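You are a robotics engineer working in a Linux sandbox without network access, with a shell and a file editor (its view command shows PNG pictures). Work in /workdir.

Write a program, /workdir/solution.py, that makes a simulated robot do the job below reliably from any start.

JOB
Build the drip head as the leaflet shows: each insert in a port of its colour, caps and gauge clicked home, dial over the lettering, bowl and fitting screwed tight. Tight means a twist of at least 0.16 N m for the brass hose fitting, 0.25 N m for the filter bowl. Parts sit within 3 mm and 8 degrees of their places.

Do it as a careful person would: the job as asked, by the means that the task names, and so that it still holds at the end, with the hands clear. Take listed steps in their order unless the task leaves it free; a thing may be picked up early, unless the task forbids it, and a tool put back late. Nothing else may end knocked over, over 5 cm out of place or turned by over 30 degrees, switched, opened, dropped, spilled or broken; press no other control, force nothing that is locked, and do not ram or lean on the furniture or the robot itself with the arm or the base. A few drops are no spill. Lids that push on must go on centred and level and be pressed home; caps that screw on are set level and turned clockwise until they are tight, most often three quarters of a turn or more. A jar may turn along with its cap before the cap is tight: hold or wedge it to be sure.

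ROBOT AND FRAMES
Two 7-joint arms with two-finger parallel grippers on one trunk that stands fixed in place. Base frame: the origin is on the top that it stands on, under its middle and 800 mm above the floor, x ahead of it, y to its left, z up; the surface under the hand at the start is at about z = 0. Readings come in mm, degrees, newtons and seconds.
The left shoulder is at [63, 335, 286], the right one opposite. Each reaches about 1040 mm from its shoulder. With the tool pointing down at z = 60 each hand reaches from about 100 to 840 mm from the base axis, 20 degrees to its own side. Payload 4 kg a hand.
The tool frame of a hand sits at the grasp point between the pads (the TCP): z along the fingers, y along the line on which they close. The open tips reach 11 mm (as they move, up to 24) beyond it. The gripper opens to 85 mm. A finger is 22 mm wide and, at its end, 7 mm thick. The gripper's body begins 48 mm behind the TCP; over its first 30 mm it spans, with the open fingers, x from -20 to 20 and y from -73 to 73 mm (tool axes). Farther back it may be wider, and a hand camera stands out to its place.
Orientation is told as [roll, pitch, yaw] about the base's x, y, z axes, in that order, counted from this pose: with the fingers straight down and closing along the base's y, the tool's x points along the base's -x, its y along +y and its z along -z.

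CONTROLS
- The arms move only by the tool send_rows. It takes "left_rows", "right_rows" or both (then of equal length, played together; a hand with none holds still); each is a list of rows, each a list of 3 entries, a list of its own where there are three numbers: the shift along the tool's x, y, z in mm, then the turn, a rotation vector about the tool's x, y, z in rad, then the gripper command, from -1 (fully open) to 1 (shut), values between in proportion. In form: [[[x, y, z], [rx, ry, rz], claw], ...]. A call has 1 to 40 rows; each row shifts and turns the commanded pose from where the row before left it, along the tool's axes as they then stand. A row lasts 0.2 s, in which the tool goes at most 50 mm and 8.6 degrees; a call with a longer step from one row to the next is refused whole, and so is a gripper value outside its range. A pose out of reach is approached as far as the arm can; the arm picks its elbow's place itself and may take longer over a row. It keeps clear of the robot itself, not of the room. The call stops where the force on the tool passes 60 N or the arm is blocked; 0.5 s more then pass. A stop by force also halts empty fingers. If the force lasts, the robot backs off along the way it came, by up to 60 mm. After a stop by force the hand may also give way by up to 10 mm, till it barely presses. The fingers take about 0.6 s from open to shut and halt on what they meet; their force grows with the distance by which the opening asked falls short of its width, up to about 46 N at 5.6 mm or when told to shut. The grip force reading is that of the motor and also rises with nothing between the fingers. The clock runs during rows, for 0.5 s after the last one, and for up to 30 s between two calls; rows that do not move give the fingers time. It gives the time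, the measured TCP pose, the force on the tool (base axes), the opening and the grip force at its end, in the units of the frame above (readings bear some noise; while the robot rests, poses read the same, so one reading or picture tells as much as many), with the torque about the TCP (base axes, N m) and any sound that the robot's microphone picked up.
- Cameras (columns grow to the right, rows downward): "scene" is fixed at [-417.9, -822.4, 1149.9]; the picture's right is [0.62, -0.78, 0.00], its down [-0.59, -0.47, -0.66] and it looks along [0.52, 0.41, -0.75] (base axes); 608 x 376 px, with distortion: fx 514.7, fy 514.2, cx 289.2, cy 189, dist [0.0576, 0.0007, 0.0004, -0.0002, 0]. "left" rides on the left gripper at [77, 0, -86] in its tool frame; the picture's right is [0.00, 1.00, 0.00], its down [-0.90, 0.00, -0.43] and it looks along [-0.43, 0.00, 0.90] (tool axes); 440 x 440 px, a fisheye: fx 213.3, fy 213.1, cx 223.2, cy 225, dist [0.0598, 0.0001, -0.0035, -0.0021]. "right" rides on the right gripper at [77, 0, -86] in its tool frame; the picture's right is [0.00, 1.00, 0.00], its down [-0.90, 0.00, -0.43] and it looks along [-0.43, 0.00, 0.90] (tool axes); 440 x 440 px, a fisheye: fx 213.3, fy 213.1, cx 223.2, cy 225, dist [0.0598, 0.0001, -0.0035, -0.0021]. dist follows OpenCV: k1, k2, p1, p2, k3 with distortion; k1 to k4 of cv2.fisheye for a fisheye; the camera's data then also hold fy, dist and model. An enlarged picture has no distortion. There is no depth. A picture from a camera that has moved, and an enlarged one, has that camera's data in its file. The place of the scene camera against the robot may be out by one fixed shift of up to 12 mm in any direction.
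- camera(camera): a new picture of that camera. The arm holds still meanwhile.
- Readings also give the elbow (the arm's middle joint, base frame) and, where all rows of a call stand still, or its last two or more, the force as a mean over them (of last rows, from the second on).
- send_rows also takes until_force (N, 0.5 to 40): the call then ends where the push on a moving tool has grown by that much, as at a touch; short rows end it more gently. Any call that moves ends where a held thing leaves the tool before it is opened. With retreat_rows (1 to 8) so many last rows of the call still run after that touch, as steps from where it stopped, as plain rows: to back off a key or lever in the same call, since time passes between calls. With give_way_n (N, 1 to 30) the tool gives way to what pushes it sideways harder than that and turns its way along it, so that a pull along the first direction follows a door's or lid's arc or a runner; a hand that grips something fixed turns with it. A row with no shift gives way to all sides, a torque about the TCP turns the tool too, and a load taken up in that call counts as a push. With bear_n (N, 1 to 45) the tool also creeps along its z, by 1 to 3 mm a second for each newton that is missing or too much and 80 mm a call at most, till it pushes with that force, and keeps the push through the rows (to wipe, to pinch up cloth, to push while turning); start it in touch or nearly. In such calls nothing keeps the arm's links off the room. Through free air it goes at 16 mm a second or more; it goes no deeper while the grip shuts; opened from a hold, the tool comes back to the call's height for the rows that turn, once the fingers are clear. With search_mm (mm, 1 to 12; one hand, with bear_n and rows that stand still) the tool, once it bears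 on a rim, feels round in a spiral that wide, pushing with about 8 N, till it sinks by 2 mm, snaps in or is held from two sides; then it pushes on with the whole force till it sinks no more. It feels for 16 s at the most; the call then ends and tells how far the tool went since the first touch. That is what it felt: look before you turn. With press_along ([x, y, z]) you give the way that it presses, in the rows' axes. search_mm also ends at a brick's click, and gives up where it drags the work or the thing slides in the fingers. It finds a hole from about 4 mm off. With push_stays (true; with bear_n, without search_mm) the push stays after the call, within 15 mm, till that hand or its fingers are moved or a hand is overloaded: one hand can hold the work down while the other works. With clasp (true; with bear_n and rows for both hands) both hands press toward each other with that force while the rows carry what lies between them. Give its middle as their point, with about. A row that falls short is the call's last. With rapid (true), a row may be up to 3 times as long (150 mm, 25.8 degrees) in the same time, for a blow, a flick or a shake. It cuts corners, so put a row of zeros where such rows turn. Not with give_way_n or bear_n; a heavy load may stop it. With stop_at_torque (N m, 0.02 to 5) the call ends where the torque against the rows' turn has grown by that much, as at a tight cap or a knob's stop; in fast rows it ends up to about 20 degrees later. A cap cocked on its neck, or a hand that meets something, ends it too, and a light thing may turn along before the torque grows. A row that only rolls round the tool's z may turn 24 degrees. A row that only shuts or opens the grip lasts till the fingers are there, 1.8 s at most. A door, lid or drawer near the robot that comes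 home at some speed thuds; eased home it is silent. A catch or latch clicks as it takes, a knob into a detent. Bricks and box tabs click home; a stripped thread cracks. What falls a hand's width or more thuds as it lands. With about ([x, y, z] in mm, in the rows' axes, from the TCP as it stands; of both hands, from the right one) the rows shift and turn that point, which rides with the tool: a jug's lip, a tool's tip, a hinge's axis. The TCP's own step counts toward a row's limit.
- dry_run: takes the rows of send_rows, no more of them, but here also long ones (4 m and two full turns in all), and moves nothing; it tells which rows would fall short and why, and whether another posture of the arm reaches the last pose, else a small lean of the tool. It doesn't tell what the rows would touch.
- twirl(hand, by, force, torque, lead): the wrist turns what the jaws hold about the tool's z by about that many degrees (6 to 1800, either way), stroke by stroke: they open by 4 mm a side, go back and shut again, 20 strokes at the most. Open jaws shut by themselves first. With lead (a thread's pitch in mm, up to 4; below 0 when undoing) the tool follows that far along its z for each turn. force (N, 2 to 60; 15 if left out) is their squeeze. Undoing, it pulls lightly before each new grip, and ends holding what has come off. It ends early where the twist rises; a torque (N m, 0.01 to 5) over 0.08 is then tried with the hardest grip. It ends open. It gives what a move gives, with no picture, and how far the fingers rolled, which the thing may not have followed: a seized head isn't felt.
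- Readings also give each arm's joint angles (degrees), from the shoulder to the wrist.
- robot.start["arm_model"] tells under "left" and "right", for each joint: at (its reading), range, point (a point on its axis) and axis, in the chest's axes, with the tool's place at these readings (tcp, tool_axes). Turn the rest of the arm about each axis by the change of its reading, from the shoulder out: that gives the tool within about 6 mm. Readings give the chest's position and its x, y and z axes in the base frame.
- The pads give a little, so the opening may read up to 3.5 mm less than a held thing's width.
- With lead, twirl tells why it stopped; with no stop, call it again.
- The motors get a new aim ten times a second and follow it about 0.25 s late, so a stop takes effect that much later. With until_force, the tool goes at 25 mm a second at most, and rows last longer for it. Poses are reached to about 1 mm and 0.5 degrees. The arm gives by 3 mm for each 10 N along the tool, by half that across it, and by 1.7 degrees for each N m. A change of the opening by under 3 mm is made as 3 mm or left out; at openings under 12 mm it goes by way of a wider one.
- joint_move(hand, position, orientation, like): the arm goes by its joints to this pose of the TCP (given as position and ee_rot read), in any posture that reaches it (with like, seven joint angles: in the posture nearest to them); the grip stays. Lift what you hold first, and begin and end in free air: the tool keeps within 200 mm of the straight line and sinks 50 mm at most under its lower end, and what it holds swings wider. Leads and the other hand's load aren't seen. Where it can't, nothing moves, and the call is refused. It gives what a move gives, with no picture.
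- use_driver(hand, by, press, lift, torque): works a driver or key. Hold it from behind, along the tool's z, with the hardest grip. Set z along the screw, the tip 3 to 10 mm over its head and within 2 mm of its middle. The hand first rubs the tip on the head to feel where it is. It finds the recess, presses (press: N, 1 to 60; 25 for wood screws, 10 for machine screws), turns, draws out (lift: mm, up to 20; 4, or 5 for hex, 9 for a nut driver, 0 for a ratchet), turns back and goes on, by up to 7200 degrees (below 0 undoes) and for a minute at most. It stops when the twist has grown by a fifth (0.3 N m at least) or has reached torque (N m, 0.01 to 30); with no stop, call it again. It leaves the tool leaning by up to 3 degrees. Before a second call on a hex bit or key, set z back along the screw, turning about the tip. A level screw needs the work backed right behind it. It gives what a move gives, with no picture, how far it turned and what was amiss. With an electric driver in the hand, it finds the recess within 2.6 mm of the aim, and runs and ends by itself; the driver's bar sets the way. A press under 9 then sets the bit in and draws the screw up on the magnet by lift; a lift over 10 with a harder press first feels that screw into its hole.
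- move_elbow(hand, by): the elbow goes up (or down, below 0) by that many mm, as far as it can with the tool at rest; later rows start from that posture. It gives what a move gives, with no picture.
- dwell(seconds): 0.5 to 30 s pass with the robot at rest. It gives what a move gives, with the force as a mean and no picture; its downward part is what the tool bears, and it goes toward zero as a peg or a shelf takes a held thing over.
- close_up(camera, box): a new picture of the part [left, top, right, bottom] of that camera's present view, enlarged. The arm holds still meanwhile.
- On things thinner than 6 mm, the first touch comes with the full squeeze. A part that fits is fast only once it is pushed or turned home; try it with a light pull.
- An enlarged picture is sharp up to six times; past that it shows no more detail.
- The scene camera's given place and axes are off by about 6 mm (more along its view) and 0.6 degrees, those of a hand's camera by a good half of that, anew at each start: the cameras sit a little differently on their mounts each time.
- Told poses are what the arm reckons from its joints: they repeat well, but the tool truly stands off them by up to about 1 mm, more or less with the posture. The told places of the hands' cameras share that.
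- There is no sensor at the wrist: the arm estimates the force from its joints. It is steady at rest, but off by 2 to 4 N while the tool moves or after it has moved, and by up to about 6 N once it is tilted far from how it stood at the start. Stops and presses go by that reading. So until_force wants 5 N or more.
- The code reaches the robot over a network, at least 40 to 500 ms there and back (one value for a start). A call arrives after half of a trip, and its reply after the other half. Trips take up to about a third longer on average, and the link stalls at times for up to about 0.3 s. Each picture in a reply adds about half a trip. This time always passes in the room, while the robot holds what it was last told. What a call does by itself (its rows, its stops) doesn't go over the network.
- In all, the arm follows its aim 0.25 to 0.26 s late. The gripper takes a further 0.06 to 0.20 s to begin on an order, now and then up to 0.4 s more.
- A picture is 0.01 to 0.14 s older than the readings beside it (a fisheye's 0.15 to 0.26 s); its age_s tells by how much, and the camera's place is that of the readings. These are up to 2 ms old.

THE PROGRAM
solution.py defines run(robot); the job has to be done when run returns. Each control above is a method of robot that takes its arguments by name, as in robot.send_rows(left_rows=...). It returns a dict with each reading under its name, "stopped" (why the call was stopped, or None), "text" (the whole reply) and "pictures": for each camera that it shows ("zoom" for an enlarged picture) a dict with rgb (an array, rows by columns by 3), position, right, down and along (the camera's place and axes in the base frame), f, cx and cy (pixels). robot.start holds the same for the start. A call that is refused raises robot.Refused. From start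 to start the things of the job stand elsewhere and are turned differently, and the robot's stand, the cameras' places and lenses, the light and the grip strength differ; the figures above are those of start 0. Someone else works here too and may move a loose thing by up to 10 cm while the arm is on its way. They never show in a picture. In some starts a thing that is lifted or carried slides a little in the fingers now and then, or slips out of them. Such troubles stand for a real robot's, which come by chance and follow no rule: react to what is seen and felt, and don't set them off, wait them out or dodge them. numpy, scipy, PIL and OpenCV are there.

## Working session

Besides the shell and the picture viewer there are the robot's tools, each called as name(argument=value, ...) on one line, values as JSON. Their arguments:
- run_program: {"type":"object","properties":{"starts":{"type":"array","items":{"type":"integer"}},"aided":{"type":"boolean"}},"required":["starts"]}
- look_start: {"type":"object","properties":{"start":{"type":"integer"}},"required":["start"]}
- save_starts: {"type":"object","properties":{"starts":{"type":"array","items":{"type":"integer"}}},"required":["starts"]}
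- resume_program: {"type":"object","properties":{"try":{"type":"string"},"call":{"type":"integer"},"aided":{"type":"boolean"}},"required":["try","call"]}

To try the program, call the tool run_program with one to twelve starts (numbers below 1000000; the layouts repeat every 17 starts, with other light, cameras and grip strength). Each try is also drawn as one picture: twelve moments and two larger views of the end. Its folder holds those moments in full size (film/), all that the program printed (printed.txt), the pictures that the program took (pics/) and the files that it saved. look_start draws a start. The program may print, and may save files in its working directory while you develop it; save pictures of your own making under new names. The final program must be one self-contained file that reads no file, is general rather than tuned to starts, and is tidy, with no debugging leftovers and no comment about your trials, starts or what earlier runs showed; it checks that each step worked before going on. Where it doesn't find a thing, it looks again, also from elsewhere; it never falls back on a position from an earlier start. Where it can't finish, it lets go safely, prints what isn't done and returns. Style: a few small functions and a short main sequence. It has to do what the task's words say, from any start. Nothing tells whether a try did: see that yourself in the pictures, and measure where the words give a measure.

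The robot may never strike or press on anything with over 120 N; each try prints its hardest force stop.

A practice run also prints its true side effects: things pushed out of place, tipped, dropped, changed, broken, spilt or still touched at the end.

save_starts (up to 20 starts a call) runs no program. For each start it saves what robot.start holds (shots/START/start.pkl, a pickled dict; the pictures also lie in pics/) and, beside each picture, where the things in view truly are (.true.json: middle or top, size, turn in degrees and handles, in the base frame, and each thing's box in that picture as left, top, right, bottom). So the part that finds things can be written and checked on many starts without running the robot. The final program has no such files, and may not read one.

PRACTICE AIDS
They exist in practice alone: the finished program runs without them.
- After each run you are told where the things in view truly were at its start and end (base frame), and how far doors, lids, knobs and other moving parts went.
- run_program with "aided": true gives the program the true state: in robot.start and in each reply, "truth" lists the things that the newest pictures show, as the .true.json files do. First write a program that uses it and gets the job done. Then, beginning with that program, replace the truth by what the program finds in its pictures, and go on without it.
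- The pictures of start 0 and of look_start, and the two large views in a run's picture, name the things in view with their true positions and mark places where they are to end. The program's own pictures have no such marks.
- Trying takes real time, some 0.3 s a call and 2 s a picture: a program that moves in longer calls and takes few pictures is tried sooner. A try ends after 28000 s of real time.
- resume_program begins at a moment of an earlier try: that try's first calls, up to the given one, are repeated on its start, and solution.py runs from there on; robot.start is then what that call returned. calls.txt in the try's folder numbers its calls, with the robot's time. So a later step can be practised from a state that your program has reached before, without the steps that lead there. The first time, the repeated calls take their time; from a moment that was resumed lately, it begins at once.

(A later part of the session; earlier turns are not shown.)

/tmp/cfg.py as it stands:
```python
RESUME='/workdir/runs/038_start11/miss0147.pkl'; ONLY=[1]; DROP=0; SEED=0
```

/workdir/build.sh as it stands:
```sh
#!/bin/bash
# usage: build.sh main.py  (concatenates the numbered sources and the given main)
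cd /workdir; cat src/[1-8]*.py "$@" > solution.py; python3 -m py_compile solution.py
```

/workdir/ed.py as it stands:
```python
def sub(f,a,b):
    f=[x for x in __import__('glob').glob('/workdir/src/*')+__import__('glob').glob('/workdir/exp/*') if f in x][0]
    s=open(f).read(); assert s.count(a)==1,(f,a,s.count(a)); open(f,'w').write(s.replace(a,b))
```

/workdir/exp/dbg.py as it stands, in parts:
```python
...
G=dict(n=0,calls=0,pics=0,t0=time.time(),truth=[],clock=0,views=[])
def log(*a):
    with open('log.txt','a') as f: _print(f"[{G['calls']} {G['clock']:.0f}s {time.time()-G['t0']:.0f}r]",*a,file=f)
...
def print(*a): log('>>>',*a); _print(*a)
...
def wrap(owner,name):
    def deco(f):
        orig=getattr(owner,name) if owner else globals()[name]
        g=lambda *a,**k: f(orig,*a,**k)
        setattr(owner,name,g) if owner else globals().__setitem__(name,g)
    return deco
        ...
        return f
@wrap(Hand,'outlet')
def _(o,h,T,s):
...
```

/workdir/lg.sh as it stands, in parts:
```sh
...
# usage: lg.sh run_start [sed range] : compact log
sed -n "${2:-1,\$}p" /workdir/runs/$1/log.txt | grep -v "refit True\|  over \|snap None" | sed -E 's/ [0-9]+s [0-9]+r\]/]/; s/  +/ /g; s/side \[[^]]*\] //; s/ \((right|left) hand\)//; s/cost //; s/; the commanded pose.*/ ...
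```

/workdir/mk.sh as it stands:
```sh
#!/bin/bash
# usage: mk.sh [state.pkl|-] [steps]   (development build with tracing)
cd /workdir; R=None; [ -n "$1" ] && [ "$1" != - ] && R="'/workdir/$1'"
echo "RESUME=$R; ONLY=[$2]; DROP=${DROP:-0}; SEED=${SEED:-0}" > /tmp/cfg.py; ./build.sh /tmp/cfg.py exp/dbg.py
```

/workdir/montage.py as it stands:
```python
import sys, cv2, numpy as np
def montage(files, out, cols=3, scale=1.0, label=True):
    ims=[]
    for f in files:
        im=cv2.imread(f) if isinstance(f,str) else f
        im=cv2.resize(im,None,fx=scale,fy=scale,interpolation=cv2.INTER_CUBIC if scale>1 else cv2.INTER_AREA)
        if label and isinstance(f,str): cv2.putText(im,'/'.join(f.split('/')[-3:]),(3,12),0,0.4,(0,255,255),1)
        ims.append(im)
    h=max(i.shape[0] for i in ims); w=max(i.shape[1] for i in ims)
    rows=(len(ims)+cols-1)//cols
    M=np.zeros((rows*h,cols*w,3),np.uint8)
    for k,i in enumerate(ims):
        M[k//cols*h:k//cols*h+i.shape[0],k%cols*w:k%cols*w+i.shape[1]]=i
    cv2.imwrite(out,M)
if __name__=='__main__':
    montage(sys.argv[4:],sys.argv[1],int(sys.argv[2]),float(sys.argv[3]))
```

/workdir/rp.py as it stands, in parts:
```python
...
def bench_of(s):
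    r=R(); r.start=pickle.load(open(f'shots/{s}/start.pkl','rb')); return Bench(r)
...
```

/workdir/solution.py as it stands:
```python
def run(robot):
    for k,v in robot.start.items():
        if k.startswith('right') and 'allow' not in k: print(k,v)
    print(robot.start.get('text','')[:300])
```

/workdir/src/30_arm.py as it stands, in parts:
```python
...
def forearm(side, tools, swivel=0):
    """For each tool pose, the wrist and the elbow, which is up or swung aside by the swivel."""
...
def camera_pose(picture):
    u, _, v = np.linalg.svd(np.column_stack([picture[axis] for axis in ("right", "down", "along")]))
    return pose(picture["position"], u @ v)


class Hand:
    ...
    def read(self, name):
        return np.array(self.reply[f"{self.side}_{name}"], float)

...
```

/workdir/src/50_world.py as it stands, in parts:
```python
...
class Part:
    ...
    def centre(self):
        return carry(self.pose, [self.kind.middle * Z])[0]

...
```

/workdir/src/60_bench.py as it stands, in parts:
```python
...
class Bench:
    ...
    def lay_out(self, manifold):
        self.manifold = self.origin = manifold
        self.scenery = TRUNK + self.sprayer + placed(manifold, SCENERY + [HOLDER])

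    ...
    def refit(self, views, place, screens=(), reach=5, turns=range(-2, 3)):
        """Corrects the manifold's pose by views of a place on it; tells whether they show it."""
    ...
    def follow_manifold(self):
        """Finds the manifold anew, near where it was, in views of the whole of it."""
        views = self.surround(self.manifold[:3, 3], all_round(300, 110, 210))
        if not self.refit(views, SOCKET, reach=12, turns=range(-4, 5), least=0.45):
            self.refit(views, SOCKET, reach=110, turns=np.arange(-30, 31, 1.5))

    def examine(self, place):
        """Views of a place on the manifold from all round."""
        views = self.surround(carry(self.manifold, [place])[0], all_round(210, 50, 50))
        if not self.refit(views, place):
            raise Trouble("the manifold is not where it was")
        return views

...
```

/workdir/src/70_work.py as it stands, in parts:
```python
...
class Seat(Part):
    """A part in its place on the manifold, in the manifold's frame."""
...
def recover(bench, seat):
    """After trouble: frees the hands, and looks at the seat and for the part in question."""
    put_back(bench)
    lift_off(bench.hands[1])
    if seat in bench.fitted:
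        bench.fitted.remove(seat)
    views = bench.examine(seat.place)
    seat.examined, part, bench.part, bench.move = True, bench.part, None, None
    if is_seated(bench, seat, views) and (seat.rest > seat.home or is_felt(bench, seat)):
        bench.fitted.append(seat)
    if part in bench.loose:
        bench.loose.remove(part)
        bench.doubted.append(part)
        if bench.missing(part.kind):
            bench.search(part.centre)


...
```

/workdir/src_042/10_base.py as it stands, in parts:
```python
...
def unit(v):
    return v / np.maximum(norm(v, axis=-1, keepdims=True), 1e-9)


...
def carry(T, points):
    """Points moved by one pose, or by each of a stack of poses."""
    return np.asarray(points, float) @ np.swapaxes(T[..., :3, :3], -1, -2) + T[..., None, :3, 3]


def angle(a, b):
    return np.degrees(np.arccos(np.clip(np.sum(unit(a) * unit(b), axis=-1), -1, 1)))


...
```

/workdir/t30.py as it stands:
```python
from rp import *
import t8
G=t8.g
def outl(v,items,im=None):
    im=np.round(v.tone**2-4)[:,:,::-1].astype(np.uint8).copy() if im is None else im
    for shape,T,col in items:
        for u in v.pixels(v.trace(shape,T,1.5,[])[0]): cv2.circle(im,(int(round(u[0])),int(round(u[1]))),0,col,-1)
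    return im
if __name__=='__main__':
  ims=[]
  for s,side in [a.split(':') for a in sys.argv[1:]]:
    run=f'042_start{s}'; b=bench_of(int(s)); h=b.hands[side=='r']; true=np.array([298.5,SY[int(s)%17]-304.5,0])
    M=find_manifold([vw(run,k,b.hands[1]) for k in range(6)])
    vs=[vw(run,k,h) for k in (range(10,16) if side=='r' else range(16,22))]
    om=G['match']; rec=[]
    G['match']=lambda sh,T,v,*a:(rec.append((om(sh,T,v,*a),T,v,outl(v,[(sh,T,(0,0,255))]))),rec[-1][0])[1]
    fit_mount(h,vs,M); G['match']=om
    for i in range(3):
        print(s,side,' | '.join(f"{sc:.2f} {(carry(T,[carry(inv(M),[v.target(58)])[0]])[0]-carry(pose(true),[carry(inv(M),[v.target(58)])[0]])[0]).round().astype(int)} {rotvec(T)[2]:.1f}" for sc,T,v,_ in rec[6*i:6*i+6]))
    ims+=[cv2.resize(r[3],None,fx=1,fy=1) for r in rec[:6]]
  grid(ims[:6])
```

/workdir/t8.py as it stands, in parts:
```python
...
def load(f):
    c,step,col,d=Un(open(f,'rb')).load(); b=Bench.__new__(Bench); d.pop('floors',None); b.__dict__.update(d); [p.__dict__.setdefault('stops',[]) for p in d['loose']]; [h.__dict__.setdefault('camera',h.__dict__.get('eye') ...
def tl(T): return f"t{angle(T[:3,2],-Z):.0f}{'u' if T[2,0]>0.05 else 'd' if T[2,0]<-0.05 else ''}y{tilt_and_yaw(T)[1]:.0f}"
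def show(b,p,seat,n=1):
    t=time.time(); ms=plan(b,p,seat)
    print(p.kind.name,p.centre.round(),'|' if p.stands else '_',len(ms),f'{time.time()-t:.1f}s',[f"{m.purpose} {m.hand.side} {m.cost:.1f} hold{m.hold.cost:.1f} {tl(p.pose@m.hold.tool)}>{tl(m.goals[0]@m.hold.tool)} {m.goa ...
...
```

```bash
cd /workdir && python3 - <<'E'
from ed import sub
sub('60_','''        if not self.refit(views, SOCKET, reach=12, turns=range(-4, 5), least=0.45):
            self.refit(views, SOCKET, reach=110, turns=np.arange(-30, 31, 1.5))
''','''        self.refit(views, SOCKET, reach=110, turns=np.arange(-30, 31, 1.5))
''')
sub('70_','''    views = bench.examine(seat.place)
    seat.examined,''','''    bench.follow_manifold()
    views = bench.examine(seat.place)
    seat.examined,''')
sub('dbg.py','''@wrap(Hand,'outlet')''','''def swv(h):
    w,e=forearm(h.side,h.pose); s=SHOULDERS[h.side]; o=unit(w-s); a=h.read('elbow')-s; c=e-s; a=a-o*(a@o); c=c-o*(c@o)
    return angle(a,c)*np.sign(np.cross(c,a)@o), e[2]-h.read('elbow')[2], w[2]
@wrap(Hand,'raise_elbow')
def _(o,h):
    a=swv(h); n=G['calls']; p=h.pose; o(h); open('elbow.txt','a').write(f"{n} {h.side} {sys._getframe(2).f_lineno} {a[0]:.0f} {a[1]:.0f} {a[2]:.0f} {swv(h)[0]:.0f}\\n")
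    if G['calls']>n: log(f"    elbow {h.side} swivel {a[0]:.0f} sunk {a[1]:.0f} wrist z {a[2]:.0f} -> {swv(h)[0]:.0f} sunk {swv(h)[1]:.0f} tool moved {norm((h.pose-p)[:3,3]):.1f}",h.reply['stopped'])
@wrap(Hand,'grip')
def _(o,h,w):
    was=h.asked; r=o(h,w)
    if w<was-3: log(f"  grip {was:.0f}>{w:.0f} read {r:.1f} force {h.read('grasp_force')}")
    return r
@wrap(Hand,'outlet')''')
E
cat > t41.py <<'E'
from t8 import *
for s in sys.argv[1:]:
    b=load(f'exp/b{s}.pkl'); b.lay_out(b.origin); print('start',s)
    for p in b.loose:
        c=carry(inv(b.origin),[p.centre])[0]
        if c[1]<-330 and c[0]>-20 or c[0]>70 and c[1]<0 or p.centre[0]<100: show(b,p,Seat(p.kind,PORTS[1] if p.kind is CAP or 'insert' in p.kind.name else INLET))
E
(SRC=src_042 timeout 500 python3 t41.py 33 38 31 37 > /tmp/a1.txt 2>&1 & timeout 500 python3 t41.py 33 38 31 37 > /tmp/a2.txt 2>&1; wait; paste -d'\n' /tmp/a1.txt /tmp/a2.txt | tr -d "'")
```

```text
start 33
start 33
fitting [79.  0. 17.] _ 240 19.1s [lay left 13.8 hold1.9 t30uy-4>t30uy180 [ 230. -120.]]
fitting [79.  0. 17.] _ 240 19.8s [lay left 13.8 hold1.9 t30uy-4>t30uy180 [ 230. -120.]]
cap [ 390. -555.   27.] _ 21 1.7s [stand right 11.2 hold0.2 t30uy-92>t60dy60 [ 218. -584.]]
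cap [ 390. -555.   27.] _ 21 1.9s [lay right 11.2 hold0.0 t0y88>t0y30 [ 232. -576.]]
cap [ 372. -743.   14.] _ 22 1.1s [stand right 10.4 hold0.1 t40uy77>t50dy45 [ 218. -584.]]
cap [ 372. -743.   14.] _ 21 1.3s [stand right 10.4 hold0.1 t40uy77>t50dy45 [ 218. -584.]]
start 38
start 38
blue insert [ 351. -575.   14.] | 27 3.7s [seat right 2.7 hold1.1 t10dy-120>t10dy-165 [ 273. -257.]]
blue insert [ 351. -575.   14.] | 31 4.0s [seat right 3.3 hold1.2 t20dy-105>t20dy-180 [ 273. -257.]]
green insert [ 398. -421.   27.] | 201 4.4s [seat right 1.9 hold1.1 t10dy15>t10dy-165 [ 273. -257.]]
green insert [ 398. -421.   27.] | 197 4.1s [seat right 1.9 hold1.1 t10dy15>t10dy-165 [ 273. -257.]]
cap [ 360. -535.   14.] _ 240 15.7s [lay right 15.1 hold3.0 t20dy-84>t20dy-105 [  92. -155.]]
cap [ 360. -535.   14.] _ 165 14.8s [lay right 15.1 hold3.0 t20dy-84>t20dy-105 [  92. -155.]]
cap [ 390. -329.   27.] _ 71 2.2s [lay right 13.6 hold0.0 t10dy94>t10dy-90 [297.  82.]]
cap [ 390. -329.   27.] _ 66 2.1s [lay right 13.6 hold0.0 t10dy94>t10dy-90 [297.  82.]]
start 31
start 31
blue insert [ 392. -370.   27.] | 268 4.1s [seat right 1.9 hold1.1 t10dy30>t10dy-90 [ 273. -207.]]
blue insert [ 392. -370.   27.] | 258 4.3s [seat right 1.9 hold1.1 t10dy30>t10dy-90 [ 273. -207.]]
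green insert [ 387. -254.   27.] | 278 4.2s [seat right 2.3 hold1.1 t10uy-30>t10uy-30 [ 273. -207.]]
green insert [ 387. -254.   27.] | 278 4.1s [seat right 2.3 hold1.1 t10uy-30>t10uy-30 [ 273. -207.]]
green insert [ 388. -518.   14.] | 35 3.2s [seat right 2.7 hold1.2 t20dy90>t20dy-90 [ 273. -207.]]
green insert [ 388. -518.   14.] | 30 3.8s [seat right 3.0 hold1.2 t20dy90>t20dy-90 [ 273. -207.]]
cap [ 385. -485.   16.] | 170 3.9s [seat right 2.0 hold0.0 t10dy-60>t10dy-180 [ 273. -207.]]
cap [ 385. -485.   16.] | 158 3.8s [seat right 2.2 hold0.0 t20dy-105>t20dy-90 [ 273. -207.]]
start 37
start 37
red insert [ 380. -445.   27.] | 257 4.8s [seat right 1.9 hold1.1 t10dy-60>t10dy-165 [ 272. -257.]]
red insert [ 380. -445.   27.] | 230 4.8s [seat right 1.9 hold1.1 t10dy-60>t10dy-165 [ 272. -257.]]
green insert [ 383. -522.   14.] | 49 4.0s [seat right 2.1 hold1.1 t10dy-60>t10dy-165 [ 272. -257.]]
green insert [ 383. -522.   14.] | 54 3.6s [seat right 2.4 hold1.1 t10dy-60>t10dy-165 [ 272. -257.]]
```

```bash
cd /workdir && ./mk.sh - && wc -l solution.py
```

```text
2061 solution.py
```

run_program(starts=[33,38,43,34], aided=true)

```text
start 33: the program ran to its end; ended at 2364 s after 1049 calls; force stops 0; side effects: none; picture: runs/045_start33/film.png
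truly, at the start (base frame, mm): red flow insert middle [156.0, -747.0, 14.0], turned 19.0 degrees; green flow insert middle [351.0, -678.0, 27.0], turned -93.0 degrees; blue flow insert middle [332.0, -618.0, 27.0], turned -40.0 degrees; blue flow insert middle [114.0, -626.0, 14.0], turned 68.0 degrees; red flow insert middle [311.0, -689.0, 27.0], turned 168.0 degrees; green flow insert middle [289.0, -582.0, 27.0], turned -161.0 degrees; inlet strainer middle [246.0, 27.0, 14.0], turned -144.0 degrees; orange seal middle [298.0, -55.0, 24.0], turned -90.0 degrees; filter screen middle [201.0, -208.0, 38.0], turned 179.0 degrees; barbed cap middle [296.0, -149.0, 27.0], turned -27.0 degrees; barbed cap middle [205.0, -443.0, 37.0], turned -90.0 degrees; barbed cap middle [268.0, -691.0, 27.0], turned -2.0 degrees; barbed cap middle [156.0, -641.0, 14.0], turned 170.0 degrees; barbed cap middle [374.0, -737.0, 14.0], turned 77.0 degrees; barbed cap middle [390.0, -562.0, 27.0], turned -98.0 degrees; brass hose fitting middle [76.0, -14.0, 17.0], turned 3.0 degrees
truly, at the end (base frame, mm): inlet strainer middle [306.0, -215.0, 63.0], turned -146.0 degrees; orange seal middle [305.0, -285.0, 52.0], turned 145.0 degrees; filter screen middle [305.0, -285.0, 92.0], turned 118.0 degrees; barbed cap middle [327.0, -410.0, 73.0], turned 41.0 degrees; barbed cap middle [276.0, -459.0, 73.0], turned -166.0 degrees; barbed cap middle [325.0, -510.0, 73.0], turned 173.0 degrees; barbed cap middle [275.0, -509.0, 73.0], turned -117.0 degrees; barbed cap middle [277.0, -409.0, 73.0], turned -77.0 degrees; barbed cap middle [326.0, -460.0, 73.0], turned 53.0 degrees; brass hose fitting middle [307.0, -215.0, 78.0], turned -107.0 degrees; filter bowl middle [305.0, -285.0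, 93.0], turned 8.0 degrees; pressure gauge middle [303.0, -361.0, 84.0], turned -91.0 degrees; grow bag rim middle [129.0, 736.0, 193.0]; small spray bottle trigger middle [280.0, -814.0, 180.0], turned to -0.0 degrees (shut 0.0, open 20.0); small spray bottle middle [270.0, -785.0, 112.0], turned 110.0 degrees; open grow bag middle [129.0, 736.0, 77.0], turned -90.0 degrees
truly, parts that move: small spray bottle trigger turns from 0 (shut) to 20 (open) degrees: -0 at the start, -0 to -0 on the way, -0 at the end
Trying again: the left arm was stopped: stopped in row 6 (left hand): the held thing left the tool; the commanded pose is now the measured one.
Trying again: the right arm was stopped: stopped in row 14 (right hand): the held thing left the tool; the commanded pose is now the measured one.

start 38: the program ran to its end; ended at 3033 s after 1210 calls; force stops 1, the hardest at 71 N; side effects: none; picture: runs/045_start38/film.png
truly, at the start (base frame, mm): red flow insert middle [278.0, -411.0, 27.0], turned -23.0 degrees; green flow insert middle [397.0, -422.0, 27.0], turned 6.0 degrees; blue flow insert middle [350.0, -575.0, 14.0], turned 114.0 degrees; blue flow insert middle [200.0, -463.0, 27.0], turned 109.0 degrees; red flow insert middle [193.0, -562.0, 14.0], turned 104.0 degrees; green flow insert middle [312.0, -405.0, 27.0], turned 66.0 degrees; inlet strainer middle [137.0, 24.0, 14.0], turned 117.0 degrees; orange seal middle [298.0, 145.0, 24.0], turned -90.0 degrees; filter screen middle [211.0, 56.0, 38.0], turned -10.0 degrees; barbed cap middle [138.0, 83.0, 14.0], turned -139.0 degrees; barbed cap middle [388.0, -323.0, 27.0], turned 49.0 degrees; barbed cap middle [145.0, -552.0, 14.0], turned -86.0 degrees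; barbed cap middle [312.0, -453.0, 27.0], turned -52.0 degrees; barbed cap middle [367.0, -535.0, 14.0], turned 7.0 degrees; barbed cap middle [114.0, -400.0, 14.0], turned -3.0 degrees; brass hose fitting middle [192.0, 292.0, 17.0], turned -100.0 degrees
truly, at the end (base frame, mm): red flow insert middle [335.0, -206.0, 63.0], turned 85.0 degrees; green flow insert middle [292.0, -309.0, 63.0], turned 175.0 degrees; blue flow insert middle [342.0, -305.0, 63.0], turned 41.0 degrees; blue flow insert middle [285.0, -209.0, 63.0], turned 147.0 degrees; red flow insert middle [288.0, -259.0, 63.0], turned -41.0 degrees; green flow insert middle [338.0, -256.0, 63.0], turned 114.0 degrees; inlet strainer middle [299.0, -14.0, 63.0], turned -12.0 degrees; orange seal middle [303.0, -84.0, 52.0], turned -71.0 degrees; filter screen middle [303.0, -83.0, 92.0], turned 128.0 degrees; barbed cap middle [342.0, -306.0, 73.0], turned -89.0 degrees; barbed cap middle [335.0, -206.0, 73.0], turned 67.0 degrees; barbed cap middle [289.0, -259.0, 73.0], turned 64.0 degrees; barbed cap middle [292.0, -309.0, 73.0], turned -45.0 degrees; barbed cap middle [339.0, -256.0, 73.0], turned -107.0 degrees; barbed cap middle [286.0, -209.0, 73.0], turned 108.0 degrees; brass hose fitting middle [299.0, -14.0, 78.0], turned 100.0 degrees
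Trying again: the cap's seat is not where it was.
Trying again: the left arm cannot bring the cap where it has to go.
Trying again: the right arm was stopped: stopped in row 2 (right hand): the force on the tool passed its limit at 71 N (the readings are from after the stop); the commanded pose is now the measured one.
Trying again: neither hand gets at the cap.

start 43: the program ran to its end; ended at 2243 s after 1074 calls; force stops 0; side effects: none; picture: runs/045_start43/film.png
truly, at the start (base frame, mm): red flow insert middle [177.0, -331.0, 14.0], turned 179.0 degrees; green flow insert middle [209.0, -111.0, 27.0], turned 97.0 degrees; blue flow insert middle [372.0, -146.0, 27.0], turned 158.0 degrees; blue flow insert middle [287.0, -227.0, 27.0], turned 122.0 degrees; red flow insert middle [259.0, -327.0, 7.0], turned 96.0 degrees; green flow insert middle [227.0, -42.0, 27.0], turned 107.0 degrees; inlet strainer middle [240.0, 383.0, 27.0], turned 175.0 degrees; orange seal middle [298.0, 345.0, 24.0], turned -90.0 degrees; filter screen middle [280.0, 283.0, 38.0], turned 11.0 degrees; barbed cap middle [288.0, -169.0, 27.0], turned 39.0 degrees; barbed cap middle [203.0, 128.0, 27.0], turned -43.0 degrees; barbed cap middle [106.0, 215.0, 14.0], turned 149.0 degrees; barbed cap middle [148.0, -289.0, 14.0], turned -109.0 degrees; barbed cap middle [476.0, -364.0, 14.0], turned -23.0 degrees; barbed cap middle [173.0, -236.0, 15.0], turned -116.0 degrees; brass hose fitting middle [238.0, 443.0, 17.0], turned 35.0 degrees
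truly, at the end (base frame, mm): red flow insert middle [274.0, -56.0, 63.0], turned -91.0 degrees; green flow insert middle [274.0, -106.0, 63.0], turned 9.0 degrees; blue flow insert middle [324.0, -106.0, 63.0], turned 170.0 degrees; blue flow insert middle [274.0, -7.0, 63.0], turned -12.0 degrees; red flow insert middle [324.0, -6.0, 63.0], turned -79.0 degrees; green flow insert middle [324.0, -57.0, 63.0], turned -119.0 degrees; inlet strainer middle [299.0, 188.0, 63.0], turned -153.0 degrees; orange seal middle [299.0, 118.0, 52.0], turned -119.0 degrees; filter screen middle [299.0, 118.0, 92.0], turned -5.0 degrees; barbed cap middle [324.0, -106.0, 73.0], turned -17.0 degrees; barbed cap middle [274.0, -6.0, 73.0], turned 32.0 degrees; barbed cap middle [274.0, -106.0, 73.0], turned -170.0 degrees; barbed cap middle [324.0, -56.0, 73.0], turned 161.0 degrees; barbed cap middle [274.0, -56.0, 73.0], turned -60.0 degrees; barbed cap middle [324.0, -6.0, 73.0], turned 82.0 degrees; brass hose fitting middle [299.0, 188.0, 78.0], turned -179.0 degrees

start 34: the program ran to its end; ended at 4704 s after 2131 calls; force stops 0; side effects: none; picture: runs/045_start34/film.png
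truly, at the start (base frame, mm): red flow insert middle [249.0, -427.0, 27.0], turned -33.0 degrees; green flow insert middle [190.0, -524.0, 14.0], turned -43.0 degrees; blue flow insert middle [400.0, -368.0, 27.0], turned 156.0 degrees; blue flow insert middle [288.0, -469.0, 27.0], turned -151.0 degrees; red flow insert middle [213.0, -480.0, 27.0], turned 81.0 degrees; green flow insert middle [379.0, -540.0, 7.0], turned -179.0 degrees; inlet strainer middle [244.0, 93.0, 27.0], turned -161.0 degrees; orange seal middle [298.0, 145.0, 24.0], turned -90.0 degrees; filter screen middle [203.0, -18.0, 38.0], turned -13.0 degrees; barbed cap middle [108.0, -423.0, 14.0], turned 23.0 degrees; barbed cap middle [205.0, -243.0, 37.0], turned -90.0 degrees; barbed cap middle [256.0, -386.0, 27.0], turned -13.0 degrees; barbed cap middle [181.0, -563.0, 14.0], turned 58.0 degrees; barbed cap middle [165.0, -466.0, 15.0], turned -102.0 degrees; barbed cap middle [141.0, -515.0, 14.0], turned 8.0 degrees; brass hose fitting middle [166.0, 206.0, 17.0], turned -72.0 degrees
truly, at the end (base frame, mm): red flow insert middle [324.0, -207.0, 63.0], turned 27.0 degrees; green flow insert middle [273.0, -307.0, 63.0], turned 167.0 degrees; blue flow insert middle [323.0, -307.0, 63.0], turned -52.0 degrees; blue flow insert middle [274.0, -207.0, 63.0], turned -137.0 degrees; red flow insert middle [274.0, -257.0, 63.0], turned 141.0 degrees; green flow insert middle [324.0, -257.0, 63.0], turned -12.0 degrees; inlet strainer middle [300.0, -13.0, 63.0], turned -11.0 degrees; orange seal middle [299.0, -83.0, 52.0], turned -31.0 degrees; filter screen middle [299.0, -83.0, 92.0], turned 75.0 degrees; barbed cap middle [324.0, -207.0, 73.0], turned 61.0 degrees; barbed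 cap middle [273.0, -307.0, 73.0], turned 0.0 degrees; barbed cap middle [274.0, -207.0, 73.0], turned -13.0 degrees; barbed cap middle [273.0, -257.0, 73.0], turned 138.0 degrees; barbed cap middle [323.0, -257.0, 73.0], turned 101.0 degrees; barbed cap middle [323.0, -307.0, 73.0], turned -49.0 degrees; brass hose fitting middle [300.0, -13.0, 78.0], turned 18.0 degrees
Trying again: the seal is not to be seen in its seat.
Trying again: the green insert is not to be seen in its seat.
Trying again: the fingers did not close on the cap.
Trying again: the right arm cannot bring the cap where it has to go.
Trying again: neither hand gets at the cap.
Trying again: neither hand gets at the cap.
Trying again: neither hand gets at the cap.
Trying again: neither hand gets at the cap.
Trying again: neither hand gets at the cap.
Trying again: neither hand gets at the cap.
Trying again: neither hand gets at the cap.
```

```bash
cd /workdir; for s in 33 38 43 34; do echo == $s; grep -a -c "  elbow" runs/045_start$s/log.txt; awk '{a=($4<0?-$4:$4); n++; if(a>20)m++; if(a>35)k++; if (a>35 && $6<330) l++} END{print n,m,k,l}' runs/045_start$s/elbow.txt; done; grep -a -h "  elbow" runs/045_start{33,38}/log.txt | sed -E 's/ [0-9]+s [0-9]+r\] +elbow/]/; s/ None//' | head -60
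```

```text
== 33
27
350 64 20 1
== 38
40
426 85 18 2
== 43
40
310 84 23 3
== 34
77
814 177 51 5
[26] right swivel -47 sunk 52 wrist z 640 -> -13 sunk 4 tool moved 0.2
[57] left swivel -32 sunk 25 wrist z 461 -> -15 sunk 6 tool moved 0.2
[64] left swivel -46 sunk 49 wrist z 461 -> -13 sunk 4 tool moved 0.7
[76] left swivel -55 sunk 70 wrist z 679 -> -15 sunk 5 tool moved 1.0
[123] left swivel -86 sunk 244 wrist z 424 -> -13 sunk 7 tool moved 0.5
[140] left swivel -67 sunk 102 wrist z 677 -> -13 sunk 5 tool moved 0.5
[194] right swivel 38 sunk 49 wrist z 518 -> 11 sunk 4 tool moved 0.7
[220] right swivel 80 sunk 186 wrist z 518 -> 12 sunk 5 tool moved 0.4
[302] right swivel -37 sunk 57 wrist z 414 -> -27 sunk 31 tool moved 0.1
[337] right swivel 45 sunk 85 wrist z 354 -> 7 sunk 3 tool moved 0.2
[348] right swivel -30 sunk 40 wrist z 336 -> -8 sunk 4 tool moved 0.5
[357] right swivel 57 sunk 76 wrist z 679 -> 16 sunk 7 tool moved 0.9
[361] left swivel -40 sunk 74 wrist z 332 -> -18 sunk 16 tool moved 0.4
[376] left swivel 62 sunk 88 wrist z 679 -> 50 sunk 60 tool moved 0.3
[407] left swivel -32 sunk 31 wrist z 592 -> -12 sunk 5 tool moved 1.0
[414] left swivel -40 sunk 48 wrist z 591 -> -12 sunk 5 tool moved 0.3
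[424] right swivel 33 sunk 42 wrist z 372 -> 12 sunk 5 tool moved 0.5
[512] right swivel 26 sunk 26 wrist z 468 -> 11 sunk 5 tool moved 0.3
[522] right swivel 72 sunk 152 wrist z 531 -> 72 sunk 152 tool moved 0.1
[529] right swivel 86 sunk 215 wrist z 510 -> 68 sunk 143 tool moved 0.2
[592] right swivel 45 sunk 81 wrist z 430 -> 11 sunk 6 tool moved 0.1
[686] right swivel 26 sunk 29 wrist z 287 -> 11 sunk 5 tool moved 0.2
[758] right swivel -72 sunk 115 wrist z 680 -> -49 sunk 57 tool moved 0.2
[798] right swivel -59 sunk 88 wrist z 610 -> -11 sunk 3 tool moved 0.3
[805] right swivel -63 sunk 97 wrist z 610 -> -14 sunk 6 tool moved 0.3
[876] right swivel 65 sunk 174 wrist z 230 -> 10 sunk 5 tool moved 0.4
[929] right swivel -32 sunk 36 wrist z 225 -> -14 sunk 7 tool moved 0.1
[20] right swivel 75 sunk 139 wrist z 640 -> 13 sunk 5 tool moved 0.3
[63] left swivel -30 sunk 25 wrist z 459 -> -14 sunk 6 tool moved 0.1
[67] left swivel -31 sunk 27 wrist z 459 -> -11 sunk 3 tool moved 1.1
[79] left swivel -56 sunk 75 wrist z 678 -> -14 sunk 5 tool moved 0.9
[126] left swivel -43 sunk 77 wrist z 424 -> -11 sunk 5 tool moved 0.5
[253] left swivel -63 sunk 141 wrist z 414 -> -64 sunk 142 tool moved 0.4
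[266] left swivel -44 sunk 62 wrist z 519 -> -13 sunk 5 tool moved 0.2
[323] right swivel 47 sunk 91 wrist z 414 -> 11 sunk 6 tool moved 0.1
[359] right swivel 34 sunk 34 wrist z 461 -> 10 sunk 3 tool moved 0.6
[397] right swivel -33 sunk 44 wrist z 428 -> -10 sunk 5 tool moved 0.8
[508] right swivel 31 sunk 36 wrist z 404 -> 10 sunk 4 tool moved 0.3
[548] right swivel -33 sunk 39 wrist z 480 -> -13 sunk 7 tool moved 0.7
[560] right swivel 31 sunk 43 wrist z 213 -> 18 sunk 14 tool moved 0.1
[568] right swivel 26 sunk 30 wrist z 218 -> 8 sunk 2 tool moved 0.2
[574] left swivel -33 sunk 41 wrist z 416 -> -7 sunk 3 tool moved 0.9
[595] left swivel 42 sunk 41 wrist z 610 -> 15 sunk 5 tool moved 0.2
[628] left swivel -45 sunk 58 wrist z 590 -> -13 sunk 5 tool moved 0.2
[635] left swivel -41 sunk 50 wrist z 590 -> -11 sunk 3 tool moved 0.1
[649] right swivel -31 sunk 42 wrist z 378 -> -11 sunk 6 tool moved 0.3
[738] right swivel 35 sunk 56 wrist z 223 -> 18 sunk 14 tool moved 0.3
[746] right swivel 26 sunk 31 wrist z 234 -> 9 sunk 4 tool moved 0.2
[751] left swivel -33 sunk 27 wrist z 429 -> -13 sunk 5 tool moved 0.6
[781] left swivel -65 sunk 97 wrist z 679 -> -12 sunk 4 tool moved 0.6
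[785] right swivel -37 sunk 47 wrist z 268 -> -33 sunk 39 tool moved 0.0
[791] right swivel -44 sunk 75 wrist z 275 -> -29 sunk 34 tool moved 0.1
[835] right swivel 24 sunk 26 wrist z 374 -> 10 sunk 4 tool moved 0.2
[898] left swivel -36 sunk 30 wrist z 609 -> -15 sunk 5 tool moved 0.4
[905] left swivel -43 sunk 42 wrist z 609 -> -15 sunk 6 tool moved 0.2
[944] left swivel -39 sunk 36 wrist z 610 -> -15 sunk 6 tool moved 0.3
[951] left swivel -43 sunk 42 wrist z 609 -> -16 sunk 6 tool moved 0.3
[1016] right swivel 29 sunk 37 wrist z 221 -> 18 sunk 14 tool moved 0.1
[1023] right swivel 26 sunk 31 wrist z 233 -> 9 sunk 4 tool moved 0.3
[1059] right swivel 24 sunk 26 wrist z 414 -> 9 sunk 3 tool moved 0.9
```

```bash
cd /workdir && grep -a -n ">>>" runs/045_start38/log.txt | cut -c1-120; grep -a "refit True" runs/045_start38/log.txt | awk -F'by' '{print substr($1,1,7) $2}' | sed -E 's/ +/ /g; s/#[0-9]+//' | awk '{y=$NF; if (y-p>0.25||p-y>0.25) print; p=y}' | head -30
```

```text
214:[584 1420s 2082r] >>> Trying again: the cap's seat is not where it was.
236:[666 1660s 2335r] >>> Trying again: the left arm cannot bring the cap where it has to go.
317:[886 2164s 2923r] >>> Trying again: the right arm was stopped: stopped in row 2 (right hand): the force on the tool 
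326:[936 2310s 3088r] >>> Trying again: neither hand gets at the cap.
[178 40 [ 1. -0.3] at [298.4 -83.4] yaw 0.60 
[181 41 [ 0.1 -0.2] at [298.4 -83.6] yaw -0.48 
[267 55 [-0.9 0.4] at [297.5 -83.3] yaw -0.10 
[315 66 [-0.1 0.4] at [297.4 -13.2] yaw 0.87 
[324 68 [-2.9 -0.1] at [ 302.7 -288.1] yaw 0.39 
[407 10 [1.3 0.6] at [ 274.1 -306.9] yaw 1.21 
[428 10 [ 0.7 -0.4] at [ 273.8 -257.3] yaw 0.40 
[605 14 [9. 0.1] at [ 307. -159.5] yaw 3.61 
[864 21 [0.2 0.3] at [ 341.8 -305.2] yaw 3.89 
[909 22 [-0. -0.3] at [ 306.8 -160. ] yaw 3.56 
[1198 2 [-1. 0.] at [ 306.8 -159.8] yaw 3.58 
```

```bash
cd /workdir && sed -n 186,240p runs/045_start38/log.txt | sed -E 's/ [0-9]+s [0-9]+r\]/]/; s/  +/ /g; s/ \((right|left) hand\)//; s/; the commanded pose.*//; s/\[ /[/g' | cut -c1-190; echo ....; sed -n 300,330p runs/045_start38/log.txt | sed -E 's/ [0-9]+s [0-9]+r\]/]/; s/  +/ /g; s/ \((right|left) hand\)//; s/; the commanded pose.*//; s/\[ /[/g' | cut -c1-190
```

```text
[516] held 0.70 slid [-0.2 0.1 0.6] rot [-0. -0.2 -0. ] op 27.5 err [0.7 -0.1 0.1] tilt 90 #61
[520] feel True went 8.3/16 side [-0.1 0.1 0. ] F [0. 0.7 0.6]
[524] cap [218. 80.9 27. ] lay right cost 16.1 (#0, dry 0) t10dy-30 > t10dy-75 w28 r7
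[525] inspect True n1 0.70 moved 2.5 err [1.3 -0.6 -0.1] tilt 90 #62
[528] feel False went 44.4/45 side [-0.4 0.3 -0.1] F [2.1 -0.5 0.1]
[529] grip 42>22 read 27.3 force 24.9
[533] held 0.65 slid [0.2 0.3 1.2] rot [-0.2 -0.2 -0. ] op 27.3 err [0.2 -0.7 -1.7] tilt 90 #63
[537] feel True went 9.1/16 side [0.3 -0.2 0. ] F [1.1 1. 0.4]
[541] cap [288.3 66. 27. ] stand right cost 17.8 (#0, dry 0) t30dy-75 > t60uy180 w28 r7
[548] elbow right swivel -33 sunk 39 wrist z 480 -> -13 sunk 7 tool moved 0.7 None
[549] inspect False n3 0.69 moved 1.3 err [-0.2 -0.2 -0.2] tilt 90 #64 #65
[551] cap [287.6 67. 26.8] stand right cost 17.8 (#0, dry 0) t30dy-75 > t60uy180 w28 r7
[552] inspect True n4 0.70 moved 0.2 err [-0.2 -0.2 -0.4] tilt 90 #66
[555] feel False went 44.7/45 side [-0.1 -0.1 0.1] F [0.5 -0.6 0.3]
[556] grip 42>22 read 27.3 force 25.0
[557] outlet [353.9 140.9 71.7] [0. 30.]
[557] outlet [355.7 134.1 71.7] [0. -30.]
[560] elbow right swivel 31 sunk 43 wrist z 213 -> 18 sunk 14 tool moved 0.1 None
[561] held 0.64 slid [-0.3 0.4 -0.7] rot [-0.2 -0.1 0. ] op 27.3 err [0.7 -0.1 0.4] tilt 0 #67
[565] feel True went 8.3/16 side [0.4 0.1 0. ] F [-0.6 1.4 -1.6]
[568] elbow right swivel 26 sunk 30 wrist z 218 -> 8 sunk 2 tool moved 0.2 None
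[574] elbow left swivel -33 sunk 41 wrist z 416 -> -7 sunk 3 tool moved 0.9 None
[574] cap [107.9 -129.8 16.5] seat left cost 2.1 (#0, dry 0) t10uy-15 > t10uy91 w28 r7
[575] inspect True n1 0.66 moved 1.8 err [-0.8 -0.4 -0.5] tilt 0 #68
[579] feel False went 46.0/45 side [-0.2 0.1 0. ] F [0.4 -0.3 1.8]
[580] grip 42>22 read 28.1 force 32.3
[584] held 0.61 slid [-0.2 0.4 0. ] rot [-0.1 -0.1 0. ] op 28.1 err [-0.2 -0.2 -0.1] tilt 1 #69
[584] refit False [-0. 6.] by [0. 0.] at [274.4 -307.4] yaw 0.55 #70
[584] >>> Trying again: the cap's seat is not where it was.
[589] feel True went 29.9/70 side [0.4 -0.2 0. ] F [1.8 0.5 1.2]
[595] elbow left swivel 42 sunk 41 wrist z 610 -> 15 sunk 5 tool moved 0.2 None
[605] refit True [6. 8. 8. 13. 71. 68. 71. 69.] by [9. 0.1] at [307. -159.5] yaw 3.61 #71
[620] refit True [86. 85. 80. 85. 86. 85. 80. 85.] by [0.7 -0.1] at [292.1 -308.5] yaw 3.69 #72
[620] seated False 4 [8. 9.] err [-100. 13.5 46.5] tilt 90 #73
[628] elbow left swivel -45 sunk 58 wrist z 590 -> -13 sunk 5 tool moved 0.2 None
[635] elbow left swivel -41 sunk 50 wrist z 590 -> -11 sunk 3 tool moved 0.1 None
[636] found cap [106.4 -131. 16.5] | 0.56 err [-0.6 0. -0.5] tilt 0
[641] cap [360.2 -534.7 13.9] lay right cost 15.0 (#0, dry 0) t10dy-84 > t10dy30 w47.0 r7
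[642] inspect True n1 0.66 moved 1.1 err [0.4 0.1 -0.1] tilt 90 #78
[644] feel False went 45.4/45 side [0.3 -0.2 0. ] F [0.1 0.1 0.6]
[645] grip 61>41 read 46.7 force 32.6
[646] outlet [366.7 -530. 80.8] [0. 30.]
[649] elbow right swivel -31 sunk 42 wrist z 378 -> -11 sunk 6 tool moved 0.3 None
[650] held 0.66 slid [-0.5 0. 0.4] rot [-0.1 -0.9 0. ] op 46.7 err [1. -0.1 0. ] tilt 90 #79
[654] feel True went 8.0/16 side [-0.2 0. 0. ] F [-0.8 0.2 1. ]
[660] cap [378.7 -414.4 27. ] stand left cost 15.1 (#0, dry 0) t30uy120 > t60dy-60 w28 r7
[661] inspect True n1 0.64 moved 3.8 err [-0.8 -0.2 0. ] tilt 90 #80
[664] feel False went 45.3/45 side [0.4 -0.1 0.2] F [0. -1.4 0.4]
[665] grip 42>22 read 27.3 force 28.8
[666] outlet [209.1 -315.1 71.7] [-120. -30.]
[666] >>> Trying again: the left arm cannot bring the cap where it has to go.
[671] feel True went 29.8/70 side [0.2 0. 0. ] F [2. 0.4 1. ]
[685] refit True [73. 71. 76. 72. 73. 71. 76. 73.] by [-0.8 0. ] at [306.8 -159.7] yaw 3.48 #81
[700] refit True [87. 85. 81. 83. 87. 85. 81. 83.] by [1.3 0.1] at [292. -308.3] yaw 3.69 #82
[700] seated False 4 [8. 9.] err [-100. 13.6 46.5] tilt 90 #83
....
[851] feel False went 45.0/45 side [-0.4 -1.4 0.4] F [0.6 0.2 0.4]
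[852] grip 42>22 read 27.5 force 24.5
[856] held 0.69 slid [-0.2 0.3 0.1] rot [0.1 -0.4 -0.1] op 27.5 err [0.3 -0.7 -0.5] tilt 0 #108
[856] refit True [75. 75.] by [-0.7 -0.2] at [341.6 -305.4] yaw 3.62 #109
[858] feel True went 31.0/36 side [0.2 -0.2 0. ] F [2.5 1.1 0.3]
[861] seated True 1 [66.] err [-0.4 -0.5 -0.5] tilt 0 #110
[864] refit True [72. 72.] by [0.2 0.3] at [341.8 -305.2] yaw 3.89 #111
[864] over cap right t0y139 dry 0
[870] ! snap None
[871] press rightt0y139 83.9:2 83.4:16 82.2:24 [-3. -0.5 24.4] err [-0.2 0.8 -0.5] tilt 0
[871] DONE 15 cap
[873] cap [389.5 -328.6 26.9] lay right cost 13.4 (#0, dry 0) t0y95 > t0y-105 w28 r7
[874] inspect True n1 0.70 moved 3.3 err [-0. -0.3 -0. ] tilt 90 #112
[878] feel False went 45.9/45 side [0.1 0. 0. ] F [1. -0.1 0.7]
[879] grip 42>22 read 27.3 force 28.1
[884] held 0.66 slid [-0.2 0.9 -0.1] rot [-0.3 -0.4 -0.5] op 27.3 err [1. 0.2 -0. ] tilt 90 #113
[886] ! None stopped in row 2: the force on the tool passed its limit at 71 N (the readings are from after the stop)
[886] >>> Trying again: the right arm was stopped: stopped in row 2: the force on the tool passed its limit at 71 N (the readings are from after the stop)
[891] feel True went 33.4/70 side [0.7 0.3 0. ] F [0.8 0.4 3.3]
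[898] elbow left swivel -36 sunk 30 wrist z 609 -> -15 sunk 5 tool moved 0.4 None
[905] elbow left swivel -43 sunk 42 wrist z 609 -> -15 sunk 6 tool moved 0.2 None
[909] refit True [75. 72. 74. 73. 75. 72. 74. 73.] by [-0. -0.3] at [306.8 -160. ] yaw 3.56 #114
[924] refit True [82. 85. 83. 80. 82. 85. 83. 80.] by [1. 0.4] at [338.8 -255.4] yaw 3.71 #115
[924] seated False 4 [6. 8.] err [49.8 3.6 0.5] tilt 0 #116
[936] found cap [394.1 -329. 27. ] _ 0.47 err [0.5 -0.1 -0. ] tilt 90
[936] noway 0 0 right hand would fall short: row 10, 11, 12, 13, 14 (row 10: joint 6, 7 at its end (1 is at the shoulder); short by 1.0 mm and 7.0 degrees; another posture of the arm reaches
[936] >>> Trying again: neither hand gets at the cap.
[944] elbow left swivel -39 sunk 36 wrist z 610 -> -15 sunk 6 tool moved 0.3 None
[951] elbow left swivel -43 sunk 42 wrist z 609 -> -16 sunk 6 tool moved 0.3 None
[952] refit True [76. 73. 73. 74. 76. 73. 72. 74.] by [-0.7 -0.1] at [306.8 -159.8] yaw 3.56 #121
[967] refit True [84. 85. 81. 82. 84. 85. 81. 82.] by [1. 0.2] at [338.9 -255.3] yaw 3.72 #122
```

```bash
cd /workdir && cat sh.py | head -20; sed -n 176,186p runs/045_start38/log.txt | sed -E 's/ [0-9]+s [0-9]+r\]/]/; s/  +/ /g; s/ \((right|left) hand\)//; s/; the commanded pose.*//; s/\[ /[/g' | cut -c1-190; cat > t42.py <<'E'
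from t30 import *
run=sys.argv[1]; a,z=map(int,sys.argv[2:4]); b=bench_of(int(run.split('start')[1])); fs,cs=zl(run); sides={int(l.split()[0]):l.split()[1] for l in open(f'runs/{run}/sides.txt')}
for f,c in zip(fs,cs):
    if a<=int(c[0])<=z:
        h=b.hands[sides[int(c[0])]=='right']; T=camera_pose(json.load(open(f[:-4]+'.json')))@inv(h.camera)
        print(c[0],h.side,T[:3,3],tl(T),'wrist',T[:3,3]-310*T[:3,2],'cam',carry(T,[(85,0,-90)])[0])
E
python3 t42.py 045_start38 500 584; python3 t42.py 045_start38 873 886
```

```text
import sys,glob
from montage import montage
d=glob.glob(f'/workdir/runs/{sys.argv[1]}*')[0]
fs=[f'{d}/d{int(n):03d}.jpg' for n in sys.argv[2:]]
montage(fs,'/workdir/v/a.png',min(3,len(fs)) if len(fs)!=4 else 2,1.0,False)
[498] held 0.70 slid [-0.8 0.5 0.2] rot [-0.3 -1.3 0. ] op 13.9 err [0.4 -0.3 -0.3] tilt 1 #57
[498] refit True [81. 81.] by [0.2 -0.2] at [323.4 -206.9] yaw 0.55 #58
[502] feel False went 16.9/17 side [0.1 -0.2 0. ] F [3.1 -1.2 1.8]
[505] seated True 1 [72.] err [0.4 0. -0. ] tilt 0 #59
[505] DONE 11 red insert
[508] elbow right swivel 31 sunk 36 wrist z 404 -> 10 sunk 4 tool moved 0.3 None
[508] cap [143.2 87.7 14. ] lay right cost 11.3 (#0, dry 0) t11uy42 > t10uy-30 w28 r7
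[509] inspect True n1 0.69 moved 1.1 err [0.8 0.1 -0.1] tilt 90 #60
[511] feel False went 46.2/45 side [-0.2 0.4 -0. ] F [1.2 0.2 0.5]
[512] grip 42>22 read 27.5 force 25.2
[516] held 0.70 slid [-0.2 0.1 0.6] rot [-0. -0.2 -0. ] op 27.5 err [0.7 -0.1 0.1] tilt 90 #61
505 right [ 330.9 -195.3  161.7] t9dy-119 wrist [ 356.2 -156.7  468.2] cam [ 379.1 -110.6  238.1]
509 right [153.6  97.8  99.5] t11uy42 wrist [196.9 134.7 404.3] cam [103.9  52.8 203.6]
516 right [220.   79.1  69.7] t10uy-30 wrist [266.2  49.6 374.8] cam [160.8 112.1 173.4]
525 right [205.9  87.4 109.2] t10dy-30 wrist [160.5 113.6 414.7] cam [120.3 137.2 183.5]
533 right [287.4  67.7  70.5] t10dy-75 wrist [273.8 118.6 376. ] cam [261.7 163.4 144.8]
542 right [276.2 111.4 101.1] t30dy-75 wrist [236.9 260.2 370.2] cam [246.  226.  137.1]
545 right [288.7  65.6 170.6] t0y-30 wrist [288.6  65.1 480.6] cam [215.2 108.2 260.6]
549 right [289.6  65.  169.7] t0y150 wrist [290.7  63.5 479.7] cam [363.5  21.9 259.3]
552 right [276.  112.6 101.2] t30dy-75 wrist [237.7 261.  370.6] cam [245.9 227.1 137.4]
561 right [ 120.4 -136.5   59.9] t60uy-30 wrist [ 354.1 -270.9  213. ] cam [ 152.  -154.4  178.3]
575 left [ 119.2 -134.4  111.9] t10uy-15 wrist [ 172.7 -147.8  417. ] cam [  53.9 -116.6  215.6]
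584 left [ 273.2 -304.3  150.2] t10uy90 wrist [ 270.9 -251.6  455.7] cam [ 272.8 -372.7  253.4]
874 right [ 391.  -346.1  110.3] t0y95 wrist [ 392.  -348.5  420.3] cam [ 398.1 -431.5  199.6]
884 right [ 363.5 -397.8   69.6] t1y-105 wrist [ 365.5 -399.7  379.6] cam [ 386.3 -316.3  159.9]
```

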